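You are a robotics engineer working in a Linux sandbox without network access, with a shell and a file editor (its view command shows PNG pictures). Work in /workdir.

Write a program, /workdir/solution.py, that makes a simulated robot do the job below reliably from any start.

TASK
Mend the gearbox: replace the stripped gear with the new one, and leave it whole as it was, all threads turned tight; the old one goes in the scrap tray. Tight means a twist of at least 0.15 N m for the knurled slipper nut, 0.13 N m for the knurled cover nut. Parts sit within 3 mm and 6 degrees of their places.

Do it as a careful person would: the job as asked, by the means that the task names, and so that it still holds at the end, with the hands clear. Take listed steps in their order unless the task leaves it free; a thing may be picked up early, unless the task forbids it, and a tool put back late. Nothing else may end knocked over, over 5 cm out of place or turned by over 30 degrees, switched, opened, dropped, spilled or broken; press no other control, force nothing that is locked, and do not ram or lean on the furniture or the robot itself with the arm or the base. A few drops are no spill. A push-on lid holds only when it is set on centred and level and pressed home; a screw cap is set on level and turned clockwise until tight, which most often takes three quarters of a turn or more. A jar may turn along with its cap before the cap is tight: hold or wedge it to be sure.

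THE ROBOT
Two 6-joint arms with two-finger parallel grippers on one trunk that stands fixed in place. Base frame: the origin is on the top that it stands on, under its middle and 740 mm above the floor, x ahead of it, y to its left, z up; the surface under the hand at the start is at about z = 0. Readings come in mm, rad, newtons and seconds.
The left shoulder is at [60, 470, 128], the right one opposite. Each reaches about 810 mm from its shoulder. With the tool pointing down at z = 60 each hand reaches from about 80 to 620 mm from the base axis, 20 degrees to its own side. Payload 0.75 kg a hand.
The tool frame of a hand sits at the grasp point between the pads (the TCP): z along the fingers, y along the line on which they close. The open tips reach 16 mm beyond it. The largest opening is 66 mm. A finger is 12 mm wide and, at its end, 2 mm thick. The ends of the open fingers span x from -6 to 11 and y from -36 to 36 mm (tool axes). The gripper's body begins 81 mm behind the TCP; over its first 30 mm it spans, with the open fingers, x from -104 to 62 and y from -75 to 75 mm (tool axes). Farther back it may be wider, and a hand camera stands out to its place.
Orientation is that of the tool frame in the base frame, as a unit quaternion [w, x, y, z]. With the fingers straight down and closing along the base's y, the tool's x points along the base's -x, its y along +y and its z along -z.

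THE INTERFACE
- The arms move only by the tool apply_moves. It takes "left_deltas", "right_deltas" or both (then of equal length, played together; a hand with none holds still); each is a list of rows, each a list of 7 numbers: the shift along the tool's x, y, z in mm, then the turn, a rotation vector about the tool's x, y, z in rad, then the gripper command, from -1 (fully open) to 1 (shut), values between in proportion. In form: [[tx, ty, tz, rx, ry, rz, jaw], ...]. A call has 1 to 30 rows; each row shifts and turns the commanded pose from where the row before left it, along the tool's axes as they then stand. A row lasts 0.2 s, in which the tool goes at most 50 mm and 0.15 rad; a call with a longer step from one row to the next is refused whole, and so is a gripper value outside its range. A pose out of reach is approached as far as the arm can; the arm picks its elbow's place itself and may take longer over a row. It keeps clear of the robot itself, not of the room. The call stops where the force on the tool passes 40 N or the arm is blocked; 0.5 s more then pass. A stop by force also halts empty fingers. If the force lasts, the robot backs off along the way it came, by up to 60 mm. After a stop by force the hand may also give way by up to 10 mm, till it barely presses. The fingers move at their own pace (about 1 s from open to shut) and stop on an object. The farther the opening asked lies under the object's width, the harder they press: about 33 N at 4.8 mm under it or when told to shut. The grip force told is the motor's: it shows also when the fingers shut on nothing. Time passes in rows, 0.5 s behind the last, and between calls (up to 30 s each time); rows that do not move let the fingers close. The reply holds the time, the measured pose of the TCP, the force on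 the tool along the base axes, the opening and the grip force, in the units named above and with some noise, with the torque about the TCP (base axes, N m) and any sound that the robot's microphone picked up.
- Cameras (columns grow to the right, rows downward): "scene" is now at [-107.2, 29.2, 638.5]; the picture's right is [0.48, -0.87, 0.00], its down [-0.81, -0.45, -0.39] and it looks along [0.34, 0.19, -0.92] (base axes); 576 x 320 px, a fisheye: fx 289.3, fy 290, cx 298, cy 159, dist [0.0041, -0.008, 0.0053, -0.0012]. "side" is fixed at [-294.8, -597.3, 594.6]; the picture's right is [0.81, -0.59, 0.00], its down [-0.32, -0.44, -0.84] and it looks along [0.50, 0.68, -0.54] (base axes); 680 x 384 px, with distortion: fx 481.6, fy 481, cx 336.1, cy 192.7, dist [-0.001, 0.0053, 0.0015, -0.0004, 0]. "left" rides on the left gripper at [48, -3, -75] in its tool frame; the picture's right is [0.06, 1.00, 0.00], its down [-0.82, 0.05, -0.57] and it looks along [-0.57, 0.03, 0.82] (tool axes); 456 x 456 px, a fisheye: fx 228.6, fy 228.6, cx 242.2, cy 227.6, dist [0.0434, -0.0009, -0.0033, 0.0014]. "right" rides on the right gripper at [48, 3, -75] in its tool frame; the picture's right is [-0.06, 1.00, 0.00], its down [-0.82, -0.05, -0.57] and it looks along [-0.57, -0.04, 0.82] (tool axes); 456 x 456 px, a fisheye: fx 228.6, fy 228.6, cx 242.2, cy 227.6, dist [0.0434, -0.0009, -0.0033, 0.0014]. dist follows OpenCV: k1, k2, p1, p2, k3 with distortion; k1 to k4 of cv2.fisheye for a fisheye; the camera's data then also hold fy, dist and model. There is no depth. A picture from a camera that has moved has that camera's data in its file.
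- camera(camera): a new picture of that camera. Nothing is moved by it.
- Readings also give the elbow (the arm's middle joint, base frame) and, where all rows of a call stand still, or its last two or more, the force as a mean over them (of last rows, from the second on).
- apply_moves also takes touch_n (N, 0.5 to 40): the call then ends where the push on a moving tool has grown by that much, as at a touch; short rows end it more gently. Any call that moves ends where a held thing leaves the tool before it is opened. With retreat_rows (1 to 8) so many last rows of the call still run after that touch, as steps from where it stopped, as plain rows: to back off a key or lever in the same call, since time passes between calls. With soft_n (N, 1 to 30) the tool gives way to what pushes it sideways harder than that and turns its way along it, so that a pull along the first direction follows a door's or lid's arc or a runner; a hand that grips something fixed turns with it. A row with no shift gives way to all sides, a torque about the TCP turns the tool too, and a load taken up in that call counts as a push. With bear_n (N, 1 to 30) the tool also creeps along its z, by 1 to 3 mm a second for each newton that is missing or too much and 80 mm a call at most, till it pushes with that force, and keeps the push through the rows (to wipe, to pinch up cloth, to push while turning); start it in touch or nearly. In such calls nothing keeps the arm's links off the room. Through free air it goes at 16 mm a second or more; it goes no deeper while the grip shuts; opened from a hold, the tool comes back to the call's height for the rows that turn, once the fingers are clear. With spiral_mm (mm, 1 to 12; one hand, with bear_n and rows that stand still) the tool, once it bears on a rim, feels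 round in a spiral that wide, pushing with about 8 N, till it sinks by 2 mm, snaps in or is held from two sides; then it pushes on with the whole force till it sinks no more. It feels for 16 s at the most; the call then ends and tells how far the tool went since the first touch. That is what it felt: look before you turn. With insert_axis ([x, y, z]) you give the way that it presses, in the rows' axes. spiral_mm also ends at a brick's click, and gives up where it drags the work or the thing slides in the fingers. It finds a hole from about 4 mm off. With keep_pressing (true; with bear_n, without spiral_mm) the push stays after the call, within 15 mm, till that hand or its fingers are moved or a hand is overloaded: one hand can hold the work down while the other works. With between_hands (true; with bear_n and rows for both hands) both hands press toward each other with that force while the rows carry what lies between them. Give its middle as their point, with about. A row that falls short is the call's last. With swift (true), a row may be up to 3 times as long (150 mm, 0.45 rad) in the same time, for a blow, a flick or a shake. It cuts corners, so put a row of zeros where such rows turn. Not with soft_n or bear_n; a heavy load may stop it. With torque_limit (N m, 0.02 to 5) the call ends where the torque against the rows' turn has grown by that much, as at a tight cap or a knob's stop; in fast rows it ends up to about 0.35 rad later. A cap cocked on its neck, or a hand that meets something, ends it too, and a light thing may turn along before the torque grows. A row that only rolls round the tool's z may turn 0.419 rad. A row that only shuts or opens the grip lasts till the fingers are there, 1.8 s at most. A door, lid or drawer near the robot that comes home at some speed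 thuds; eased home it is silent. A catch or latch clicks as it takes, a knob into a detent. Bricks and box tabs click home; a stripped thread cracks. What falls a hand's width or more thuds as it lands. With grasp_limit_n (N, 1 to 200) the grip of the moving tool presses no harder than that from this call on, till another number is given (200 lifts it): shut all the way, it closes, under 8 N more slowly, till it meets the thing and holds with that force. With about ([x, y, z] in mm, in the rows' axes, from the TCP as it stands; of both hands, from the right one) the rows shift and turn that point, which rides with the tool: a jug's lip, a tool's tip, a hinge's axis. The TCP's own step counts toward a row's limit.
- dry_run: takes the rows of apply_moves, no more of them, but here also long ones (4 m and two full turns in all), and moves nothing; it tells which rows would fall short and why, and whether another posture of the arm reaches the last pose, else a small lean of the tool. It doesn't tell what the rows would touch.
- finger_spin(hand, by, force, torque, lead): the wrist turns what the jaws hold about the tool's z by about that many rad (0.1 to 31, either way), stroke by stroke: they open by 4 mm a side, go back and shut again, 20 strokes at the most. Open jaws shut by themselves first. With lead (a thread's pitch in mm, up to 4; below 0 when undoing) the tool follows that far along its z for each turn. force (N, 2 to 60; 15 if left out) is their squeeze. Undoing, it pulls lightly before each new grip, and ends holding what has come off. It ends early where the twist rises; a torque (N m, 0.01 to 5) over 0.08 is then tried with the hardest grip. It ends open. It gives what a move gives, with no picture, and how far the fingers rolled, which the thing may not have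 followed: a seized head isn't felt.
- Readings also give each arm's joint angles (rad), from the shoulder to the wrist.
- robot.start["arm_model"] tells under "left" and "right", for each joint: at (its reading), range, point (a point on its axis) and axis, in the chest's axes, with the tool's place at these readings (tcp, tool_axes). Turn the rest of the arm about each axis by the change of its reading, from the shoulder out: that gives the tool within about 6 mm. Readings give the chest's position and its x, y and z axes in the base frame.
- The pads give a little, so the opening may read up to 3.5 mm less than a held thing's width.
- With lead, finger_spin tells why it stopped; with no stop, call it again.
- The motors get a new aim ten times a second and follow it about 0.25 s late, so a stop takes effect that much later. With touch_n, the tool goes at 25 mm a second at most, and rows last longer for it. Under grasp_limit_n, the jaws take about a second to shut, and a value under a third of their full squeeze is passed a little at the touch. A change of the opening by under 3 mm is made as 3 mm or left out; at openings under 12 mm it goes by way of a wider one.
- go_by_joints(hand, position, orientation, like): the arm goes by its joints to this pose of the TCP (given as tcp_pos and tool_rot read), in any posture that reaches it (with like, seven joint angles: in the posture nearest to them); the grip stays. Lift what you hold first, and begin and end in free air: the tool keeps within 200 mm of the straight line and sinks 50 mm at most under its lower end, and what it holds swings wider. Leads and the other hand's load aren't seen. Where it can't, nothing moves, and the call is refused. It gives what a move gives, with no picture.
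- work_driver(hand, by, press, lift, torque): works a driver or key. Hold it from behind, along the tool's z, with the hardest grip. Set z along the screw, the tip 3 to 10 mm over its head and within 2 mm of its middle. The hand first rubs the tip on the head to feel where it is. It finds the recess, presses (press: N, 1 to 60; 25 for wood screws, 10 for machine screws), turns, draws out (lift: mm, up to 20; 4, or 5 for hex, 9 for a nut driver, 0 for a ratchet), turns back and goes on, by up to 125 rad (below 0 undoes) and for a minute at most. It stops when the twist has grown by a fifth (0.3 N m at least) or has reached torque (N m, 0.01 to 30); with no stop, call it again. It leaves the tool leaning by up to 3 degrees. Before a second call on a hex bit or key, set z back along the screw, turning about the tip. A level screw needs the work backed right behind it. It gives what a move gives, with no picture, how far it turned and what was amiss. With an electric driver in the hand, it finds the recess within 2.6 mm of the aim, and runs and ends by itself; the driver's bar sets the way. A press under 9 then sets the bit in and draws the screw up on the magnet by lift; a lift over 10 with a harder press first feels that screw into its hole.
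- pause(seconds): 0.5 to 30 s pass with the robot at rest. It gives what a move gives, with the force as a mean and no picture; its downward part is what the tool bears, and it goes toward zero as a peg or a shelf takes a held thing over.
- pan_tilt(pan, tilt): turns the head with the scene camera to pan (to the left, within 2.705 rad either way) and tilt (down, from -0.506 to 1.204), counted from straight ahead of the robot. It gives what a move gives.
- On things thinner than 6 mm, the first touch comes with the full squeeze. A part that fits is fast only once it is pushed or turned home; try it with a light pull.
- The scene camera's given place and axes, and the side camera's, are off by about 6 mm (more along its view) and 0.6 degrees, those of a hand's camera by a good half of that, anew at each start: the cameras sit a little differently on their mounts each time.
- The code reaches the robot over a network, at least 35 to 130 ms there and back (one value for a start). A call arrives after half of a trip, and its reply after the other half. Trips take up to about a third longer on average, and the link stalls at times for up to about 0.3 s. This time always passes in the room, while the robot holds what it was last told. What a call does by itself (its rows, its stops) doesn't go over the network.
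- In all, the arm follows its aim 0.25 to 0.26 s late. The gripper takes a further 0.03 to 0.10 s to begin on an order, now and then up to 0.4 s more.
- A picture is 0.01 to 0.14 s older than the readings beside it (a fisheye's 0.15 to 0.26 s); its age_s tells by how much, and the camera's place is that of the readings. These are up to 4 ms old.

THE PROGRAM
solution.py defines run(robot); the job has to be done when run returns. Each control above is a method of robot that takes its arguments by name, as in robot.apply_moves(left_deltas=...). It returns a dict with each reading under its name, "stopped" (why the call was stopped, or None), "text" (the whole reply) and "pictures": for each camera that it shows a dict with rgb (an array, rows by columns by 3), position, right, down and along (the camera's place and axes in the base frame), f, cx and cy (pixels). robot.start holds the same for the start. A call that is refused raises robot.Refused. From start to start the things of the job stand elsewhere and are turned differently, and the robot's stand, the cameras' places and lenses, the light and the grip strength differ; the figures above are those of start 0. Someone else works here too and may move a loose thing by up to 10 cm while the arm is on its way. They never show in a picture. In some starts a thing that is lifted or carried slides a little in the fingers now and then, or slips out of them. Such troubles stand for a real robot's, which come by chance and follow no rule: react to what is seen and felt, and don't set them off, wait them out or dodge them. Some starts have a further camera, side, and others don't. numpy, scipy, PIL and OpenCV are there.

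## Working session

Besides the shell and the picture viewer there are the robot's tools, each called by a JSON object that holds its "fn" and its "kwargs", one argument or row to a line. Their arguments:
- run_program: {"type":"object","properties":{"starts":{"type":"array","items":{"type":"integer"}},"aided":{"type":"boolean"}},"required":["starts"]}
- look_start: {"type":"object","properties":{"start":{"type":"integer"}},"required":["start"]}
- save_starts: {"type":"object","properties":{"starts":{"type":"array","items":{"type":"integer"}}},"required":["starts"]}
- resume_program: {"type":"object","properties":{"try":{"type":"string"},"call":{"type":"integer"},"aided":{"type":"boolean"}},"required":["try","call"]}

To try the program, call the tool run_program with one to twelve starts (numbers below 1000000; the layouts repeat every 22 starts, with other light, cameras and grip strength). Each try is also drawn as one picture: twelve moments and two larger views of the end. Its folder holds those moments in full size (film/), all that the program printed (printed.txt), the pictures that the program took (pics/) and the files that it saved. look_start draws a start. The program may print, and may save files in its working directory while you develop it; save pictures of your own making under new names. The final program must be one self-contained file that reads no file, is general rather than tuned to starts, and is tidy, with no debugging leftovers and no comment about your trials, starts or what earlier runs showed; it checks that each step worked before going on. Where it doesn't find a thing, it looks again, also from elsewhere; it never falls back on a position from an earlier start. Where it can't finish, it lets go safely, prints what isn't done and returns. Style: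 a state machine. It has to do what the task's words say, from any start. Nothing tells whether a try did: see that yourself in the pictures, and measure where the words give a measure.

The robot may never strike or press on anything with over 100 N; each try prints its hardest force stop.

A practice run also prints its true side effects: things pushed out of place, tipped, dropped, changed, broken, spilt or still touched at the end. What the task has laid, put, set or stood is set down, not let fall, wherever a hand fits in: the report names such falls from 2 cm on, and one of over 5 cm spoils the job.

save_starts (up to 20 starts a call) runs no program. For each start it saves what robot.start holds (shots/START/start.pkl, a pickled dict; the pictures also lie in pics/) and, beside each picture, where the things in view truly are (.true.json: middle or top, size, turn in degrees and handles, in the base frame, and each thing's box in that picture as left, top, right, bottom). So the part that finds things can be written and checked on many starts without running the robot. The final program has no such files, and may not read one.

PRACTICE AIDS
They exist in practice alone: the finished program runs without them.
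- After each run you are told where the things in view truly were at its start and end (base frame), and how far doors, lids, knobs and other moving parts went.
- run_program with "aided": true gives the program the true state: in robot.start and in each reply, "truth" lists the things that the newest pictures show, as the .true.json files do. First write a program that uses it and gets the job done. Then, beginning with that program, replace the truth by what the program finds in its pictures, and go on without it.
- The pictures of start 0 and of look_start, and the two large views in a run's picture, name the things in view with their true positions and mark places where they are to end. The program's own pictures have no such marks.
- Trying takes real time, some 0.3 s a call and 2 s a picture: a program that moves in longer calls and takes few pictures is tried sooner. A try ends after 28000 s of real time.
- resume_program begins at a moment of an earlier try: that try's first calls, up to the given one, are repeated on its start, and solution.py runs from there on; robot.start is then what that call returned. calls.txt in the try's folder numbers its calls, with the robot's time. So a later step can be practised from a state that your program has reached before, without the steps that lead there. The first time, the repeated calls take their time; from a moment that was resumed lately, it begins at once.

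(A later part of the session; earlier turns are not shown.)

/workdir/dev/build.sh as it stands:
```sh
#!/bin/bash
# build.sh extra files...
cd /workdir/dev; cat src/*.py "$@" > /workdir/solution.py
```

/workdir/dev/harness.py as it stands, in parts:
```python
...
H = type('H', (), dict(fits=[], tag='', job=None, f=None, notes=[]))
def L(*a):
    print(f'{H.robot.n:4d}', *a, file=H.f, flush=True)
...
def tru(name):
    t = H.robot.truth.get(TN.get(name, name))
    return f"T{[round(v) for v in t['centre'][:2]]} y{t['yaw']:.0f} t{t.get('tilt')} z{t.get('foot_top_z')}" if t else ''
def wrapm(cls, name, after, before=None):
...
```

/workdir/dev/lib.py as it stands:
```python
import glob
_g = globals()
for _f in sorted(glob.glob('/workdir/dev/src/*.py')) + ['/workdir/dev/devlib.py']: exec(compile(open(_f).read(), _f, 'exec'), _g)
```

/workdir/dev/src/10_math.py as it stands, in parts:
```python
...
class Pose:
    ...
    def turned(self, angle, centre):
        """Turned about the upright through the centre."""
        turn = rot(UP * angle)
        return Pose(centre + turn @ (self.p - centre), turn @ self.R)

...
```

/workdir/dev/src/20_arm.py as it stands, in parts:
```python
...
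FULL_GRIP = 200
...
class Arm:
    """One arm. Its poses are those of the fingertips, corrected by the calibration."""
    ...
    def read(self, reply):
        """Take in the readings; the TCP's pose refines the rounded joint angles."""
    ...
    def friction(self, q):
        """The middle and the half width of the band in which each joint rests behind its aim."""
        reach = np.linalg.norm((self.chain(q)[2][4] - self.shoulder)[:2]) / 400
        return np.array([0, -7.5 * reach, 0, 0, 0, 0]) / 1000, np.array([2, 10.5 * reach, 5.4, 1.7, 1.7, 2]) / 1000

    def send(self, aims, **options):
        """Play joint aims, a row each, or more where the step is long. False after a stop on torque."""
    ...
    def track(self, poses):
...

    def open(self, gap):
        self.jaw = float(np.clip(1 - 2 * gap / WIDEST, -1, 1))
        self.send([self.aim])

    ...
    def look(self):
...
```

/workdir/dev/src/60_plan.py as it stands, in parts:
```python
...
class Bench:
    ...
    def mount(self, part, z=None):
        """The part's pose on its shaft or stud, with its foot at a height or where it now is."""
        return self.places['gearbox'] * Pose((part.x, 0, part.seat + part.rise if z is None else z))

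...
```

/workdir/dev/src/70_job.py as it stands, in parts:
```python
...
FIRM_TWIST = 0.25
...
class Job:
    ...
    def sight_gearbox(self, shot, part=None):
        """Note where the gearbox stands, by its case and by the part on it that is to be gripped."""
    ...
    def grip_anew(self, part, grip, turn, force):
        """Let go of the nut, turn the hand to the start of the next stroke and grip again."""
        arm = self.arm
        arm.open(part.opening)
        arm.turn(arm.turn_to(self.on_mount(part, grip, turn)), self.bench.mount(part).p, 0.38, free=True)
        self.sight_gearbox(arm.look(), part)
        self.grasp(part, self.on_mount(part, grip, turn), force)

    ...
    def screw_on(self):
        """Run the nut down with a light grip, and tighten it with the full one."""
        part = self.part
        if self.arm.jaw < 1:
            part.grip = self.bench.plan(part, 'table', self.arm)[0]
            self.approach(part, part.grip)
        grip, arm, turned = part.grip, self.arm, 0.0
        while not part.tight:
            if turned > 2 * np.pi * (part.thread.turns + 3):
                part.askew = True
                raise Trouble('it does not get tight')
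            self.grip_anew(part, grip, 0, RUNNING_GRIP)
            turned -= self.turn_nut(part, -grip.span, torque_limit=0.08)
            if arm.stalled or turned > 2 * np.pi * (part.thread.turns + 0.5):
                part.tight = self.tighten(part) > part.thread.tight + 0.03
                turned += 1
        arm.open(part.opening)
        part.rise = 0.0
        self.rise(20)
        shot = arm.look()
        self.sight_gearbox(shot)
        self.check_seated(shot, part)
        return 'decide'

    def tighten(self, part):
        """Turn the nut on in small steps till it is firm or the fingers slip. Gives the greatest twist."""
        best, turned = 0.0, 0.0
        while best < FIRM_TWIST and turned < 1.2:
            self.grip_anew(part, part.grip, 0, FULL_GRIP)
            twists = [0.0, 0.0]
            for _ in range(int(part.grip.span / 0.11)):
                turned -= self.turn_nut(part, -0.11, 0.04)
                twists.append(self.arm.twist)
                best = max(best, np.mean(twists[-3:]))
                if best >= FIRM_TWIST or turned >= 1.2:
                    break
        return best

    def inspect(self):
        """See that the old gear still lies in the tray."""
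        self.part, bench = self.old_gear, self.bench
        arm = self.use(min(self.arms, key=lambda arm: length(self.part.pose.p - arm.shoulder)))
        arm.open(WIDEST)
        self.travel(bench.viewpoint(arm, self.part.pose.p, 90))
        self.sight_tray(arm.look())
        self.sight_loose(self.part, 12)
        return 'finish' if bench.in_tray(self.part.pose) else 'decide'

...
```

```bash
cd /workdir/dev; cat src/50_survey.py src/60_plan.py; cat devlib.py harness.py x2.py t_mock.py
```

```text
# ---------------------------------------------------------------- finding the things

def find_things(shot, models):
    """Rough poses of the tray, the board, the gearbox and the leaflet from a scene picture."""
    def find(name, guesses, shift, share, model=None):
        model, fits = model or models[name], []
        for rough in search(shot, model, guesses, shift, 7, count=4):
            start = search(shot, model, turns(rough, 6, 1.5), 9, 3)[0]
            fits.append(Fit(shot, model, start, [6, 6, 3, 0.01, 0.01, 0.06], reaches=(4, 2.5, 2)))
        fit = max(fits, key=lambda fit: fit.good)
        if fit.share < share or fit.good < 25:
            raise Trouble(f'the {name} is not in view')
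        return Pose.upright(*fit.pose.p[:2], 0, fit.pose.yaw)

    table = [pose for x in (150, 380) for y in (-300, -100, 100, 300) for pose in turns(Pose((x, y, 0)), 90, 9)]
    tray, board = find('tray', table, 119, 0.6), find('board', table, 119, 0.6)
    row = tray.p - board.p
    row = Pose.upright(*(board.p + row / 2)[:2], 0, np.arctan2(row[1], row[0]))
    behind = row * Pose((0, 245, 0))
    easel = [Easel(from_behind=behind.inv()(shot.camera.p)[1] > 0)]
    return {'tray': tray, 'board': board, 'gearbox': find('gearbox', turns(row, 180, 6), 126, 0.45),
            'leaflet': find('leaflet', turns(behind, 27, 3), 140, 0.4, easel)}


# ---------------------------------------------------------------- calibration

class Survey:
    """Finds the arms' joint offsets and the fixed things' places from many hand pictures."""

    def __init__(self, arms, places, models):
        self.arms, self.places, self.models = arms, places, models
        self.first = dict(places)
        self.views = []

    def add(self, arm, shot):
        rough = sum(view[0] is arm for view in self.views) < 2
        self.views.append((arm, arm.q.copy(), shot, {}))
        for name, model in self.models.items():
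            guess = self.places[name]
            others = [(self.models[n], self.places[n]) for n in self.models if n != name]
            if len(Edges(shot, model, guess, others).points) < 30:
                continue
            start = search(shot, model, turns(guess, 9 if rough else 5, 1.5), 45 if rough else 18, 3, others)[0]
            fit = Fit(shot, model, start, [6, 6, 12] + [4 * DEG] * 3, others, (8, 5, 3, 2))
            if fit.share > 0.55 and fit.good > 22:
                self.views[-1][3][name] = fit.edges
        self.solve()
        return bool(self.views[-1][3])

    def refine(self):
        for arm, q, shot, seen in self.views:
            shot.camera = arm.pose_at(q) * arm.mount
            for name in seen:
                others = [(self.models[n], self.places[n]) for n in self.models if n != name]
                seen[name] = Edges(shot, self.models[name], self.places[name], others).match(3)
        return self.solve()

    def solve(self):
        names = list(self.places)

        def unpack(x):
            offsets = {arm: x[6 * i:6 * i + 6] / 100 for i, arm in enumerate(self.arms)}
            rest = x[6 * len(self.arms):].reshape(-1, 3)
            return offsets, {name: self.first[name].nudged(np.array([dx, dy, 0, 0, 0, turn / 100]))
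                             for name, (dx, dy, turn) in zip(names, rest)}

        def misses(x):
            offsets, places = unpack(x)
            parts = [x / prior]
            for arm, q, _, seen in self.views:
                back = (arm.chain(q + offsets[arm])[0] * TIP * arm.mount).inv()
                parts += [edges.misses(back * places[name]) * edges.weights / 3 for name, edges in seen.items()]
            return np.concatenate(parts)

        prior = np.array([3, 3, 3, 10, 10, 10] * len(self.arms) + [30, 30, 15] * len(names), float)
        x = np.concatenate([arm.offset * 100 for arm in self.arms]
                           + [self.first[n].step_to(self.places[n])[[0, 1, 5]] * (1, 1, 100) for n in names])
        result = least_squares(misses, x, loss='soft_l1', f_scale=0.4, max_nfev=12)
        offsets, places = unpack(result.x)
        self.places.update(places)
        for arm in self.arms:
            arm.offset = offsets[arm]
        return 3 * np.median(np.abs(result.fun[len(x):])) if len(result.fun) > len(x) else np.inf


# ---------------------------------------------------------------- planning

# The yaw of a grip counts from the gearbox's. From there the hand can turn a nut clockwise by the span.
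Grip = namedtuple('Grip', 'arm yaw lean span', defaults=[0.0])
LEANS = np.array([0, 3, -3, 6, -6, 9, -9, 12, -12, 15, -15, 19, -19, 24, -24, 29, -29, 35, -35]) * DEG
YAWS = np.array(sorted(range(-165, 181, 15), key=abs)) * DEG
MOST_ROLL = 2.75
TRAVEL_HEIGHT = 155.0
LINK_RADIUS = 16.0
MAST = [Prism(circle(55, 16, count=12), 0, 60), Prism(circle(32, 0, count=12), 0, 330)]
SLABS = {'gearbox': [Prism(rectangle(175, 101, x=-3), 0, 10)], 'board': [Prism(rectangle(181, 121), 0, 14)],
         'tray': [Prism(rectangle(150, 110), 0, 28)]}
HAND_BODY = np.vstack([np.mgrid[-107:60:10j, -75:75:9j, -97:-127:2j].reshape(3, -1).T,
                       np.mgrid[25:65:3j, -22:22:3j, -76:-76:1j].reshape(3, -1).T])


def hand_points(gap):
    """Points on the outside of the hand, from the fingertips."""
    fingers = [(x, side * (gap / 2 + 2 + 0.44 * up), -up) for up in (0, 6, 12, 20, 28, 36, 50, 65, 80)
               for x in (4.85 + 0.2 * up, 0, -4.85 - 0.36 * up) for side in (1, -1)]
    return np.vstack([fingers, HAND_BODY])


def outline_points(part):
    return np.vstack([np.c_[prism.points, np.full(len(prism.points), z)]
                      for prism in part.model[:2] for z in (prism.foot, prism.top)])


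def distances(points, things):
    """How far each point is from the nearest of the things, each a model and its pose."""
    return np.min([prism.distance(place.inv()(points)) for model, place in things for prism in model], 0)


def clearance(points, things):
    return distances(points, things).min()


class Bench:
    """Where the things stand, and which grips, ways and free spots that leaves."""

    def __init__(self, arms, parts):
        self.arms, self.parts, self.places = arms, parts, {}
        self.shunned = []       # spots where something was in the way

    def mount(self, part, z=None):
        """The part's pose on its shaft or stud, with its foot at a height or where it now is."""
        return self.places['gearbox'] * Pose((part.x, 0, part.seat + part.rise if z is None else z))

    def in_tray(self, pose):
        return np.all(np.abs(self.places['tray'].inv()(pose.p)) < (50, 30, 12))

    def taken(self, point):
        """Whether one of the loose parts lies at the point."""
        return any(part.where == 'loose' and length(part.pose.p - point) < 12 for part in self.parts)

    def mounted(self, but=None):
        return [(part.model, self.mount(part)) for part in self.parts if part.where == 'mounted' and part is not but]

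    def gearbox_model(self):
        """The gearbox with the large parts that are now on it."""
        cover = self.parts[1]
        return THINGS['gearbox'] if cover.where == 'mounted' else CASE + FITTINGS

    def tall(self):
        return [(LEAFLET, self.places['leaflet']), (MAST, Pose())]

    def things(self, but=None, on=None):
        """All that stands on the table, but one part and the thing that it lies on."""
        things = [(model, self.places[name]) for name, model in SLABS.items() if name != on]
        things += [(part.model, part.pose) for part in self.parts if part.where == 'loose' and part is not but]
        things += [([Prism(circle(25, count=8), 0, 20)], spot) for spot in self.shunned]
        return things + [(CASE[1:] + FITTINGS, self.places['gearbox'])] + self.mounted(but) + self.tall()

    def support(self, point):
        """The name and the height of what a part lies on at a point."""
        for name, z in (('tray', TRAY_FLOOR), ('board', BOARD_TOP), ('gearbox', 10.0)):
            if clearance(np.array([[*point[:2], 1]]), [(SLABS[name], self.places[name])]) < 0:
                return name, z
        return 'table', 0.0

    def links_clear(self, arm, path, room):
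        """Whether the arm's links keep off the leaflet along a path of joint readings."""
        return clearance(np.vstack([arm.links(q) for q in path]), self.tall()[:1]) > room

    def suits(self, arm, pose, gap, things, room, spare=6.0):
        """Whether the hand gets to the pose with room to spare."""
        if arm.spare(pose) < spare or abs(arm.roll(pose)) > MOST_ROLL:
            return False
        points = pose(hand_points(gap))
        if clearance(points, things) < room or clearance(points, self.tall()) < 15:
            return False
        q = arm.solve(pose)
        return q is not None and self.links_clear(arm, [q], LINK_RADIUS + 10)

    def route(self, arm, target, height, part=None):
        """Joint readings that lead to the target: up to the height at least, across and down."""
        points = hand_points(arm.gap)
        if part is not None:
            points = np.vstack([points, part.held(outline_points(part))])
        away = self.places['leaflet'].R[:, 1] * -60
        for z, detour in product((height, 200, 250, 295), (False, True)):
            z = max(z, height)
            ends = [arm.at_height(max(z, arm.pose.p[2] - 60)), arm.at_height(max(z, target.p[2]), target)]
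            if detour:
                between = (ends[0].p + ends[1].p) / 2 + away
                ends.insert(1, Pose(between, grip_axes(arm.bearing(between) + arm.roll(target))))
            poses = arm.line(ends + [target], 30)
            if min(clearance(pose(points), self.tall()) for pose in poses) > 8:
                with suppress(Trouble):
                    path = arm.track(poses)
                    if self.links_clear(arm, path, LINK_RADIUS + 2):
                        return path
        raise Trouble(f'the {arm.side} hand has no free way to {np.round(target.p)}')

    def beside(self, part):
        """What the fingers have to keep off when they are on the part in the gearbox."""
        if part.x:
            return [([self.parts[1].model[1]], self.mount(self.parts[1], self.parts[1].seat))]
        return [(FITTINGS[1:], self.places['gearbox'])]

    def viewpoint(self, arm, point, z, yaw=0.0, lean=0.0):
        """A pose of the hand at a height, as nearly over the point as is safe."""
        axes, shifts = grip_axes(arm.bearing(point) + yaw, lean), np.mgrid[-240:241:12, -240:241:12].reshape(2, -1).T
        for shift in sorted(shifts, key=length):
            pose = Pose([*(point[:2] + shift), z], axes)
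            if self.suits(arm, pose, WIDEST, self.things(), 30, 20):
                return pose
        raise Trouble(f'the {arm.side} hand cannot look at {np.round(point)}')

    def stroke(self, part, arm, lean):
        """The grip at the counterclockwise end of the longest span through which the hand can turn a nut."""
        best, run = Grip(arm, 0, lean), 0
        for yaw in arm.bearing(self.mount(part).p) + np.arange(0.05 - MOST_ROLL, MOST_ROLL, 0.1):
            pose = part.grasp(self.mount(part, part.seat), yaw, lean)
            fits = (arm.spare(pose.shifted(UP * (part.clear - part.seat))) > 0
                    and self.suits(arm, pose, part.opening, self.beside(part), 1.5))
            run = run + 1 if fits else 0
            if 0.1 * (run - 1) > best.span:
                best = Grip(arm, yaw - self.places['gearbox'].yaw, lean, 0.1 * (run - 1))
        return best

    def strokes(self, part, working):
        """Grips that turn the nut, the best first: a long span and little lean."""
        def cost(grip):
            return 0.13 * abs(grip.lean) / DEG + 0.4 * (grip.arm is not working) + max(0, 3.5 - grip.span)
        found = []
        for lean in LEANS:
            found += [grip for grip in (self.stroke(part, arm, lean) for arm in self.arms) if grip.span > 0.65]
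            found.sort(key=cost)
            while found and cost(found[0]) <= 0.13 * abs(lean) / DEG:
                yield found.pop(0)
        yield from found

    def mount_grips(self, part, working):
        """Grips that lift the part off the gearbox or set it on, the best first."""
        box, options = self.places['gearbox'], []
        for arm, lean, yaw in product(self.arms, LEANS, YAWS):
            poses = [part.grasp(self.mount(part, z), box.yaw + yaw, lean) for z in (part.seat, part.clear)]
            spare = min(arm.spare(pose) for pose in poses)
            if spare > 6 and (part.round or abs(np.cos(yaw)) < 0.72):
                cost = abs(lean) / DEG + 2.5 * (arm is not working) + 0.2 * max(0, 16 - spare)
                cost += 1.5 * (1 - np.cos(yaw)) if part.round else 10 * np.cos(yaw) ** 2
                cost += 3 * max(0, abs(arm.roll(poses[0])) - 2)
                options.append((cost, Grip(arm, yaw, lean), poses))
        for _, grip, poses in sorted(options, key=lambda option: option[0]):
            if all(self.suits(grip.arm, pose, part.opening, self.beside(part), 3) for pose in poses):
                yield grip

    def table_yaw(self, part, at, grip, room=6.0, spare=6.0):
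        """The hand's yaw at which the grip takes the part where it stands, or None."""
        arm, things = grip.arm, self.things(part, self.support(at.p)[0])
        for yaw in arm.bearing(at.p) + YAWS[:-1] if part.round else [at.yaw + grip.yaw]:
            pose = part.grasp(at, yaw, grip.lean)
            if (arm.spare(pose.shifted(UP * (part.clear - at.p[2]))) > spare
                    and self.suits(arm, pose, part.opening, things, room, spare)):
                return yaw
        return None

    def grips(self, part, at, working):
        """Grips on the part where it stands at a pose, or in the gearbox without one; the best first."""
        if at is None:
            return (self.strokes if part.thread else self.mount_grips)(part, working)
        arms = sorted(self.arms, key=lambda arm: arm is not working)
        options = (Grip(arm, yaw, lean) for lean, arm, yaw in product(LEANS, arms, YAWS[:1] if part.round else YAWS))
        return (grip for grip in options if self.table_yaw(part, at, grip) is not None)

    def free_spot(self, part, grips):
        """The nearest pose on the table where the part is clear of all else and in reach of the grips, or None."""
        box, things, outline = self.places['gearbox'], self.things(part), outline_points(part)
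        spots = np.mgrid[110:521:14, -364:365:14, 0:1].reshape(3, -1).T
        leaflet = self.places['leaflet'].inv()(spots)
        spots = spots[(leaflet[:, 1] < -100) | (np.abs(leaflet[:, 0]) > 230) & (leaflet[:, 1] < 40)]
        spots = spots[distances(spots + UP, things) > 20 + min(part.radius, 33)]
        for spot in sorted(spots, key=lambda spot: length(spot - box.p) + 0.3 * length(spot - grips[0].arm.shoulder)):
            for yaw in [0] if part.round else box.yaw + np.array([0, 1, -1, 2, -2, 3, -3, 4]) * 45 * DEG:
                at = Pose.upright(*spot, yaw)
                if (clearance(at(outline), things) > 20
                        and all(self.table_yaw(part, at, grip, 10, 15) is not None for grip in grips)):
                    return at
        return None

    def in_the_tray(self):
        return self.places['tray'].shifted(UP * TRAY_FLOOR)

    def plan(self, part, goal, working):
        """The grip that takes the part toward its goal and, if it has to stop on the table, the one that goes on."""
        source = part.pose if part.where == 'loose' else None
        target = self.in_the_tray() if goal == 'tray' else None
        if goal == 'table':
            pairs = ((grip, grip) for grip in self.grips(part, source, working))
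        else:
            first, second = (source, target) if source is None else (target, source)
            for grip in self.grips(part, first, working):
                if self.table_yaw(part, second, grip) is not None:
                    return grip, None
            pairs = product(*(islice(self.grips(part, at, working), 8) for at in (source, target)))
        for pair in pairs:
            if self.free_spot(part, pair):
                return pair
        raise Trouble('no hand can take it there')


# ---- development helpers
import pickle, os, time
np.set_printoptions(linewidth=200, suppress=True, precision=2)
class Proxy:
    def __init__(s, robot):
        s.r = robot; s.start = robot.start; s.Refused = robot.Refused; s.n = 0; s.log = [('start', {}, robot.start)]; s.truth = {}; s.note(robot.start)
    def note(s, r):
        for t in r.get('truth', []) or []:
            if 'centre' in t: s.truth[t['name']] = t
    def __getattr__(s, name):
        def call(**k):
            r = getattr(s.r, name)(**k); s.n += 1; s.note(r)
            s.log.append((name, k, {a: b for a, b in r.items() if a != 'pictures'}))
            if r.get('stopped') or 'out of reach' in r['text'] or 'sound' in r['text']: L('  !!', s.n, name, r.get('stopped'), [l for l in r['text'].split('\n') if not l.startswith(('left', 'right', 'chest', 'head', 'time'))])
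            return r
        return call
class Pk(pickle.Pickler):
    def persistent_id(s, o): return 'robot' if isinstance(o, Proxy) else None
    def reducer_override(s, o):
        if isinstance(o, type) and o.__module__ == Pose.__module__: return (eval, ('__import__("builtins").CLS["%s"]' % o.__name__,))
        return NotImplemented
def dump(o, fn):
    with open(fn, 'wb') as f: Pk(f).dump(o)
def undump(fn, robot=None):
    import builtins; builtins.CLS = globals()
    class Up(pickle.Unpickler):
        def persistent_load(s, i): return robot
    return Up(open(fn, 'rb')).load()
def overlay(shot, edges, sc=2):
    im = cv2.resize(shot.rgb, None, fx=sc, fy=sc, interpolation=cv2.INTER_CUBIC)
    for e in edges:
        for u, f, w in zip(e.pixels, e.found, e.weights):
            cv2.circle(im, tuple(((u + .5) * sc * 16 - 8).astype(int)), 17, (0, 255, 0) if w > .3 and np.linalg.norm(u - f) < .9 else (255, 0, 255), -1, cv2.LINE_AA, 4)
    return im
def saveim(fn, im): cv2.imwrite(fn, np.ascontiguousarray(im[..., ::-1]))
def tpose(t, dx=0): 
    return Pose.upright(*t['centre'][:2], 0, t['yaw'] * DEG) * Pose((dx, 0, 0))


# ---- development harness
import glob, sys, traceback
TN = {'cover nut': 'knurled cover nut', 'cover': 'clutch cover', 'slipper nut': 'knurled slipper nut', 'collar': 'spring collar', 'spring': 'slipper spring'}
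H = type('H', (), dict(fits=[], tag='', job=None, f=None, notes=[]))
def L(*a):
    print(f'{H.robot.n:4d}', *a, file=H.f, flush=True)
def now(): return next(r['time'] for _, _, r in H.robot.log[::-1] if 'time' in r)
def r1(v): return '[' + ' '.join(f'{x:.1f}' for x in np.ravel(v)) + ']'
def tru(name):
    t = H.robot.truth.get(TN.get(name, name))
    return f"T{[round(v) for v in t['centre'][:2]]} y{t['yaw']:.0f} t{t.get('tilt')} z{t.get('foot_top_z')}" if t else ''
def wrapm(cls, name, after, before=None):
    old = getattr(cls, name)
    def new(s, *a, **k):
        tag, H.tag = H.tag, name; n0 = len(H.fits); b = before(s, *a, **k) if before else None
        try: r = old(s, *a, **k)
        except Exception as e:
            L('    !', name, e, [(f['good'], f['count']) for f in H.fits[n0:]][:8]); raise
        finally: H.tag = tag
        after(s, r, b, H.fits[n0:], *a, **k); return r
    setattr(cls, name, new)
_Fit = Fit.__init__
def _fit(s, shot, model, guess, spread, others=(), reaches=(6, 4, 2.5, 2)):
    _Fit(s, shot, model, guess, spread, others, reaches)
    if hasattr(shot, 'n'): H.fits.append(dict(n=shot.n, side=shot.side, gap=shot.gap, mount=shot.mount, q=shot.q, tag=H.tag, camera=shot.camera, model=model, guess=guess, spread=spread, others=others, reaches=reaches, pose=s.pose, good=s.good, count=s.count, part=H.job.part and H.job.part.name, truth=dict(H.robot.truth)))
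Fit.__init__ = _fit
def _look(a, shot, b, fits):
    shot.n, shot.side, shot.gap, shot.mount, shot.q = H.robot.n, a.side, a.gap, a.mount, a.q.copy()
wrapm(Arm, 'look', _look)
gc = lambda fits: ' '.join(f"{f['good']}/{f['count']}" for f in fits)
D6 = np.array([1, 1, 1, 57.3, 57.3, 57.3])
wrapm(Job, 'sight_gearbox', lambda s, r, b, f, *a: L('    box', gc(f), r1((b.step_to(s.bench.places['gearbox']) * D6)[[0, 1, 5]]), f"z{s.bench.places['gearbox'].p[2]:.1f}", tru('gearbox case')[:18]), lambda s, *a: s.bench.places['gearbox'])
wrapm(Job, 'sight_tray', lambda s, r, b, f, *a: L('    tray', gc(f), r1((b.step_to(s.bench.places['tray']) * D6)[[0, 1, 5]])), lambda s, *a: s.bench.places['tray'])
wrapm(Job, 'sight_loose', lambda s, r, b, f, p, sh: L('    loose', gc(f), r1((b.step_to(p.pose) * D6)[[0, 1, 5]]), r1(p.pose.p), tru(p.name)), lambda s, p, sh: p.pose)
wrapm(Job, 'sight_held', lambda s, r, b, f, sh, p: L('    held', gc(f), r1(b.step_to(p.held)[:3]), r1(p.held.p), f"tilt {f[-1]['pose'].tilt / DEG:.1f} gap {s.arm.gap} foot {s.foot(p):.1f}", 'ASKEW' * p.askew, tru(p.name)), lambda s, sh, p: p.held)
wrapm(Job, 'seen_rise', lambda s, r, b, f, sh, p: L('    rise', gc(f), r if r is None else round(r, 1), tru(p.name)))
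wrapm(Job, 'turn_nut', lambda s, r, b, f, p, a, *x, **k: L(f'    turn {r:.2f} rise {p.rise:.2f} twist {s.arm.twist:.2f} gap {s.arm.gap} grip {s.arm.reply[s.arm.side + "_finger_force"]}', s.arm.reply[s.arm.side + '_force'], 'stall' * s.arm.stalled))
wrapm(Job, 'grasp', lambda s, r, b, f, p, t, *a: L('    grasp miss', r1((t.step_to(s.arm.pose) * D6)), 'gap', s.arm.gap, s.arm.reply[s.arm.side + '_finger_force']))
wrapm(Job, 'tighten', lambda s, r, b, f, p: (L('    tighten', round(r, 3)), H.notes.append(f'{p.name} twist {r:.2f}')))
def _press(a, r, b, f, d):
    p = H.job.held_part(); x = ''
    if p: x = f'foot {H.job.foot(p):.1f} off ' + r1((a.pose * p.held).p[:2] - H.job.bench.mount(p).p[:2])
    L(f'    press {d:.1f} -> {r:.1f}', x, a.reply[a.side + '_force'])
wrapm(Arm, 'press', _press)
def _tint(s, r, b, f, ch, t):
    e = s.edges; seen = e.shot.colour((e.found - e.normals * (3 + e.slack[:, None]))[s.backed & (e.channels == ch)]); t = np.array(t)
    L('      tint', seen, round(length(seen / seen.sum() - t / t.sum()), 3))
wrapm(Fit, 'has_tint', _tint)
wrapm(Survey, 'add', lambda s, r, b, f, a, sh: L('    view', a.side, gc(f), r1(a.offset / DEG)))
wrapm(Survey, 'refine', lambda s, r, b, f: L('    refine', round(r, 2), [r1(a.offset / DEG) for a in s.arms]))
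def _state(name):
    old = getattr(Job, name)
    def new(s):
        if name != 'decide':
            p = s.part; L(f'== {name}', p and p.name, f't={now():.0f}')
            if not H.depth:
                s.ck = (name, H.robot.n); os.makedirs('ck', exist_ok=True)
                for a in s.arms: a.reply = {k: v for k, v in a.reply.items() if k != 'pictures'}
                tr_, s.trouble = s.trouble, (Moved('x') if isinstance(s.trouble, Moved) else None)
                dump(s, f'ck/{H.robot.n:04d}_{name}.pkl'); s.trouble = tr_
        H.depth += 1
        try: return old(s)
        except Trouble as e: L('  TROUBLE', e); raise
        finally:
            H.depth -= 1; p = s.part
            if name in ('unscrew', 'take_off', 'pick_up') and p.grip: L('    grip', p.grip.arm.side, r1([p.grip.yaw / DEG, p.grip.lean / DEG, p.grip.span]), 'onward', bool(p.onward))
            if name == 'survey' and H.robot.truth:
                for k, n, dx in (('gearbox', 'gearbox case', 3), ('board', 'ribbed board', 0), ('tray', 'scrap tray', 0), ('leaflet', 'leaflet', 0)):
                    if n in H.robot.truth and k in s.bench.places: L('   ', k, r1((tpose(H.robot.truth[n], dx).step_to(s.bench.places[k]) * D6)[[0, 1, 5]]))
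            if name != 'decide':
                dump(H.fits, 'fits.pkl')
                if name in STOP_AFTER or (name, p and p.name) in STOP_AFTER: raise SystemExit
    setattr(Job, name, new)
STOP_AFTER = ()
for _n in 'survey look_round decide unscrew take_off set_down find pick_up put_on screw_on inspect finish recover give_up'.split(): _state(_n)
def run(robot):
    H.robot = robot = Proxy(robot); H.f = open('log.txt', 'w'); H.depth = 0; state = 'survey'; t0 = time.process_time()
    if robot.start['time'] > 0:
        H.job = job = undump(RESUME, robot); state, robot.n = job.ck
        for a in job.arms: a.read(robot.start)
        fresh = {p.name: p for p in make_parts()}
        for p in job.parts:
            for k in ('model', 'width', 'pinch', 'face', 'seat', 'tint', 'gates', 'thread'): setattr(p, k, getattr(fresh[p.name], k))
    else: H.job = job = Job(robot)
    try: job.run(state)
    except SystemExit: pass
    except Exception: print(traceback.format_exc()[-400:]); L(traceback.format_exc())
    pickle.dump(robot.log[1:], open('calls.pkl', 'wb'))
    print('END', robot.n, 'calls', round(now()), 's, cpu', round(time.process_time() - t0), H.notes)

def _exp(s):
    part = s.part = s.parts[0]; s.goal = 'table'
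    grip = part.grip = s.bench.plan(part, 'table', s.arm)[0]; span = min(grip.span, 2.0); a = grip.arm
    def yaw():
        a.look(); T = H.robot.truth; return round(wrap((T['gearbox case']['yaw'] - T['knurled cover nut']['yaw']) * DEG) / DEG)
    c = lambda: s.bench.mount(part).p
    def regrip(turn, dx=0, dz=0):
        a.open(part.opening); a.turn(a.turn_to(s.on_mount(part, grip, turn)), c(), .38, free=True); s.sight_gearbox(a.look(), part)
        s.grasp(part, s.on_mount(part, grip, turn) * Pose((dx, 0, dz)))
    def loosen():
        regrip(-.6); a.turn(.6, c(), .1)
    s.approach(part, grip); s.grasp(part, s.on_mount(part, grip)); at = a.pose
    L('EXP force', a.reply[a.side + '_finger_force'], yaw())
    for i in range(1, 25):
        q = a.track([at.turned(-.04 * i, c())])[0]; sag = a.friction(q)[0]
        a.send([q + sag]); t = [a.twist]; d = a.aim[5] - a.q[5]
        for k in range(2): a.read(s.robot.pause(seconds=.5)); t.append(a.twist)
        L('EXP', i, 'tw', np.round(t, 2), 'defl %.3f %.3f' % (d, a.aim[5] - a.q[5]), 'gap', a.gap, a.reply[a.side + '_finger_force'], 'yaw', yaw(), a.reply[a.side + '_force'])
    for name, step, dx, dz in (('slow', .06, 0, 0), ('mid', .135, 0, 0), ('fast', .42, 0, 0), ('x+4', .135, 4, 0), ('x-4', .135, -4, 0), ('deep', .135, 0, 3), ('high', .135, 0, -4)):
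        loosen(); out = [yaw()]
        for k in range(3):
            regrip(0, dx, dz); at = a.pose; n = int(span / step) + 1
            a.follow(a.track([at.turned(-span * (i + 1) / n, c()) for i in range(n)]), False, swift=step > .135); out.append(yaw())
        L('EXP', name, out, H.robot.truth['gearbox case']['yaw']); print(name, out)
    a.open(30); s.rise(30)
    raise SystemExit
Job.decide = _exp
exec(open('lib.py').read())
import json, sys, traceback
class R:
    class Refused(Exception): pass
class MArm(Arm):
    def follow(s, path, free=True, **o):
        q0 = s.q; s.q = np.array(path[-1]); s.robot.rows += len(path) + 6; J = s.robot.job; p = J.part
        for q in path:
            c = clearance(s.pose_at(q)(hand_points(s.gap)), [(LEAFLET, s.robot.places['leaflet']), (MAST, Pose())]); s.robot.near = min(s.robot.near, c)
        if o.get('torque_limit') and p.rise < 1: return False
        return True
    def press(s, d):
        J = s.robot.job; p = J.part; z = s.pose.p[2]
        if d > 0:
            floor = p.seat + p.rise if length((s.pose.p - J.bench.mount(p).p)[:2]) < 20 else J.bench.support(s.pose.p)[1]
            d = min(d, J.foot(p) - floor)
        elif p.rise < p.free_rise - .01: d = 0
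        s.q = s.track([s.pose.shifted(-UP * d)])[0]; s.robot.rows += 8; return d
    def centre(s, t, w, n): s.robot.rows += 10
    def open(s, g): s.gap = g; s.jaw = -1; s.robot.rows += 6
    def shut(s, f=0): s.gap = s.robot.job.part.width; s.jaw = 1; s.twist = .3; s.robot.rows += 6
    def look(s): s.robot.pics += 1
Arm = MArm
class MS:
    def __init__(s, a, p, m): s.places = p
    def add(s, a, sh): return True
    def refine(s): return 0
Survey = MS; fit_fingers = lambda a, b: b
class MJob(Job):
    def overview(s): return dict(s.robot.places)
    def sight_gearbox(s, sh): pass
    def sight_tray(s, sh): pass
    def sight_loose(s, p, sh): s.arm.look()
    def sight_held(s, sh, p): pass
    def seen_rise(s, sh, p): return 0
    def find(s): s.part.where, s.part.pose = 'loose', s.robot.new; return 'decide'
    def take_hold(s, p, at): Job.take_hold(s, p, at); s.robot.out += f' {p.grip.arm.side[0]}{p.grip.lean / DEG:.0f}/{p.grip.yaw / DEG:.0f}' + (f'[{p.grip.span:.1f}]' if p.thread else '')
    def set_down(s):
        r = Job.set_down(s); s.robot.out += f'({s.part.pose.p[0]:.0f},{s.part.pose.p[1]:.0f})'; return r
    def finish(s): s.travel(s.arm.rest)
for i in (map(int, sys.argv[1:]) if sys.argv[1:] else range(22)):
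    T = {t['name']: t for f in glob.glob(f'/workdir/shots/{i}/pics/*.true.json') for t in json.load(open(f))['things'] if 'centre' in t}
    r = R(); r.start = pickle.load(open(f'/workdir/shots/{i}/start.pkl', 'rb')); r.rows = r.pics = 0; r.near = 999; r.out = ''
    r.places = dict(gearbox=tpose(T['gearbox case'], 3), board=tpose(T['ribbed board']), tray=tpose(T['scrap tray']), leaflet=tpose(T['leaflet'])); r.new = Pose([*T['new gear']['centre'][:2], 6])
    t0 = time.time(); r.job = J = MJob(r); J.run()
    print(i, r.out, f'| {r.rows * .2:.0f}s {r.pics}pics near {r.near:.0f} cpu {time.time() - t0:.0f}', flush=True)
```

```bash
cd /workdir/dev; python - <<'EOF'
import re
p='src/20_arm.py'; s=open(p).read()
s=s.replace('''    def open(self, gap):
''','''    def wring(self, angle, centre):
        """Turn clockwise about the upright through the centre in small steps. Yields the twist after each."""
        at = self.pose
        for q in self.track([at.turned(-turn, centre) for turn in np.arange(0.04, angle, 0.04)]):
            self.send([q + self.friction(q)[0]])
            yield self.twist

    def open(self, gap):
''')
open(p,'w').write(s)
p='src/70_job.py'; s=open(p).read()
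a=s.index('    def tighten(self, part):'); b=s.index('    def inspect(self):')
s=s[:a]+'''    def tighten(self, part):
        """Turn the nut on in short strokes till it is firm or the fingers slip round it. Tells whether it is tight."""
        best, loaded = 0.0, 0
        for _ in range(3):
            self.grip_anew(part, part.grip, 0, FULL_GRIP)
            twists = [0.0, 0.0]
            for twist in self.arm.wring(0.65, self.bench.mount(part).p):
                twists.append(twist)
                best = max(best, np.mean(twists[-3:]))
                loaded += best > 0.1
                if best > FIRM_TWIST:
                    return True
                if self.arm.gap < part.width - 2:
                    break
            if not 0 < loaded < 20:
                break
        return loaded >= 20 and best > part.thread.tight

'''+s[b:]
s=s.replace('''                part.tight = self.tighten(part) > part.thread.tight + 0.03
''','''                part.tight = self.tighten(part)
''')
open(p,'w').write(s)
p='harness.py'; s=open(p).read()
a=s.index("wrapm(Job, 'tighten'"); b=s.index("def _press")
s=s[:a]+'''_wring = Arm.wring
def _w(a, *x):
    out = []
    try:
        for t in _wring(a, *x): out.append(t); yield t
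    finally:
        L('    wring', np.round(out, 2), 'gap', a.gap); H.best = max([H.best] + list(np.convolve([0, 0] + out, np.ones(3) / 3, 'valid')))
Arm.wring = _w; H.best = 0
def _tg(s, r, b, f, p):
    L('    tighten', r, round(H.best, 3), tru(p.name), tru('gearbox case')); H.notes.append(f'{p.name[:3]} {H.best:.2f}'); H.best = 0
wrapm(Job, 'tighten', _tg)
'''+s[b:]
open(p,'w').write(s)
p='t_mock.py'; s=open(p).read()
s=s.replace("def sight_gearbox(s, sh): pass","def sight_gearbox(s, sh, p=None): pass").replace("    def look(s):","    def wring(s, a, c): yield from [.3] * 16\n    def look(s):")
s=s.replace("            floor = p.seat + p.rise if","            if p.where != 'held': return 0\n            floor = p.seat + p.rise if")
open(p,'w').write(s)
EOF
export OMP_NUM_THREADS=1; (timeout 500 python t_mock.py 0 1 2 3 4 5 6 7 8 9 10 > /tmp/m1.txt 2>&1 &) ; timeout 500 python t_mock.py 11 12 13 15 16 18 19 20 21 14 17 > /tmp/m2.txt 2>&1; cat /tmp/m1.txt /tmp/m2.txt | cut -c1-330
```

```text
0 (194,-112) l3/90(236,266)(208,154) l-3/-30(208,336) l-3/-30(138,350) l-3/-30(264,336) l-3/-30(320,308) r-9/-60(100,-227) l-3/-30 l-3/-30 l-3/-30 l-3/-30 l-3/-30 l3/181[2.5] l3/90 r6/144[2.0] | 1494s 179pics near 15 cpu 7
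1 (236,-84) l0/90(264,238)(222,308) l0/0(278,308) l0/0(208,350) l0/0(334,308) l0/0(264,364) r3/30(180,-191) l0/0 l0/0 l0/0 l0/0 l0/0 l0/185[5.4] l0/90 r0/331[5.4] | 1167s 140pics near 16 cpu 5
2 (236,-84) r3/90(362,-182)(152,126) l-3/-30(222,126) l-3/-30(180,154) l-3/-30(278,-14) l-3/-30(264,168) r-3/-60(221,-237) l-3/-30 l-3/-30 l-3/-30 l-3/-30 l-3/-30 l3/200[2.5] r3/90 r9/153[1.6] | 1594s 188pics near 20 cpu 6
3 (194,-112) l0/90(236,238)(222,168) l0/15(222,308) l0/15(264,294) l0/15(320,280) l0/15(222,364) r3/60(135,-229) l0/15 l0/15 l0/15 l0/15 l0/15 l0/181[5.4] l0/90 r3/148[2.2] | 1327s 160pics near 9 cpu 5
4 (264,-140) r0/90(306,-196)(292,-70) r0/-60(292,-28) r0/-60(292,-112) r0/-60(110,-336) r0/-60(306,-308) r0/-60(193,-251) l-6/-30 r0/-60 r0/-60 r0/-60 r0/-60 r0/343[5.4] r0/90 r3/184[2.6] | 1273s 155pics near 16 cpu 6
5 (320,-168) r-3/-90(516,-238)(404,-196) r0/0(446,-182) r0/0(348,-196) r0/0(292,-364) r0/0(502,-322) l-24/-165(362,215) r0/0 r0/0 r0/0 r0/0 r0/0 r0/91[5.4] r-3/-90 r-3/28[3.0] | 1250s 151pics near 18 cpu 7
6 (278,154) l3/90(362,364)(222,-28) l0/0(278,-0) l0/0(278,196) l0/0(278,56) l0/0(292,252) r-9/-120(199,-212) l0/0 l0/0 l0/0 l0/0 l0/0 l0/203[5.4] l3/90 l9/169[1.2] | 1607s 188pics near 17 cpu 17
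7 (390,70) r-6/-75(348,-196)(418,-182) r-6/0(460,-168) r-6/0(502,-140) r-6/0(488,-210) r-6/-15(488,-280) l24/-15(354,211) r-6/-15 r-6/-15 r-6/0 r-6/0 r-6/0 r-6/4[2.0] r-6/-75 l-12/-116[2.0] | 1638s 187pics near 41 cpu 7
8 (236,-112) r9/90(278,-168)(264,-238) r6/90(180,-308) r6/90(236,-70) r6/90(250,-14) l-6/-45(194,140) r-9/-60(161,-203) l-6/-45 l-6/-45 l-6/-45 r6/90 r6/90 r12/152[2.0] r9/90 r9/124[1.1] | 1972s 218pics near 15 cpu 8
9 (194,-70) r12/90(222,-196)(180,140) l-9/-45(222,126) l-9/-45(138,154) l-9/-45(236,0) l-9/-45(278,126) r-15/-60(109,-202) l-9/-45 l-9/-45 l-9/-45 l-9/-45 l-9/-45 l15/185[1.9] r12/90 r19/111[0.8] | 2299s 245pics near 16 cpu 6
10 (166,-154) r0/90(236,-154)(152,-196) r0/30(138,-252) r0/30(124,-294) r0/30(292,0) r0/30(306,-336) r0/30(216,-298) l0/15 r0/30 r0/30 r0/30 r0/30 r0/289[5.4] r0/90 r0/284[5.4] | 1156s 140pics near 16 cpu 6
11 (320,112) l-19/-105(292,168)(488,84) l-12/-120(222,168) r-12/0(320,-112) r-12/0(460,-70) r-12/0(362,-140) l-12/-120(420,199) r-12/0 r-12/0 r-12/0 r-12/0 l-12/-120 l-15/-71[2.0] l-19/-105 l0/32[5.4] | 1442s 163pics near 15 cpu 7
12 (250,-266) r0/-90(278,-322)(152,-350) r0/60(194,-350) r0/60(236,-182) r0/60(362,-322) l0/15(180,98) r0/60(158,-236) l0/15 l0/15 r0/60 r0/60 r0/60 r0/325[5.4] r0/-90 r0/324[5.4] | 1168s 140pics near 16 cpu 9
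13 (362,-154) r-12/-90(516,-210)(334,-112) r-3/-60(320,-70) r-6/-45(390,-182) r-6/-45(320,-182) r-3/-45(306,-336) l29/-15(436,178) r-6/-45 r-3/-45 r-6/-45 r-6/-45 r-3/-60 r-6/12[2.8] r-12/-90 r-9/-35[1.0] | 1795s 214pics near 16 cpu 6
15 (208,-98) l0/90(250,224)(222,294) l0/30(278,294) l0/30(320,266) l0/30(250,336) l0/30(376,266) r6/60(181,-259) l0/30 l0/30 l0/30 l0/30 l0/30 l0/179[5.4] l0/90 r6/148[2.1] | 1354s 162pics near 17 cpu 6
16 (194,-84) l3/90(250,126)(278,14) l3/60(278,196) l3/60(278,238) l3/60(292,294) l3/60(292,364) r9/45(141,-206) l3/60 l3/60 l3/60 l3/60 l3/60 l3/147[2.3] l3/90 r0/298[5.4] | 1326s 159pics near 20 cpu 5
18 (222,-126) l3/90(250,98)(292,168) l3/45(278,224) l3/45(278,266) l3/45(292,336) l6/45(348,364) r6/45(165,-236) l3/45 l6/45 l3/45 l3/45 l3/45 l6/141[2.3] l3/90 r0/290[5.4] | 1341s 159pics near 18 cpu 9
19 (222,-98) r0/90(278,-224)(180,-126) r0/-45(264,-84) r0/-45(222,-140) r0/-45(278,-28) r0/-45(278,-140) r0/-45(145,-249) l0/15 r0/-45 r0/-45 r0/-45 r0/-45 r0/352[5.4] r0/90 r9/177[2.3] | 1379s 159pics near 18 cpu 6
20 (208,-126) l6/90(236,98)(250,168) l6/45(236,224) l6/45(236,266) l6/45(236,322) l6/45(306,322) r6/30(135,-202) l6/45 l6/45 l6/45 l6/45 l6/45 l9/131[2.2] l6/90 r0/281[5.4] | 1365s 159pics near 15 cpu 6
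21 (278,-126) r0/90(278,-210)(236,-266) r0/15(222,-308) r0/15(180,-98) r0/15(124,-322) r0/15(278,-308) r0/15(156,-211) l0/0 r0/15 r0/15 r0/15 r0/15 r0/279[5.4] r0/90 r0/274[5.4] | 1173s 140pics near 18 cpu 5
14 (180,-84) l0/-90(264,336)(222,154) l0/0(264,154) l0/0(250,196) l6/0(362,364) r3/30(250,-56) r3/30(201,-241) l0/0 l-6/-15 l3/0 l0/0 l0/0 l0/137[5.4] l0/-90 r0/283[5.4] | 1165s 140pics near 9 cpu 62
17 (166,-98) r12/45(278,-182)(222,126) r12/45(208,-98) r12/45(222,-252) r12/45(362,-168) r12/45(264,-280) r12/45(141,-224) l9/45 r12/45 r12/45 r12/45 r12/45 l12/135[2.0] r12/45 r6/118[2.3] | 1633s 182pics near 15 cpu 60
```

```bash
cd /workdir/dev; ./build.sh devlib.py harness.py; python -c "import ast;ast.parse(open('/workdir/solution.py').read())"
```

```text
(no output)
```

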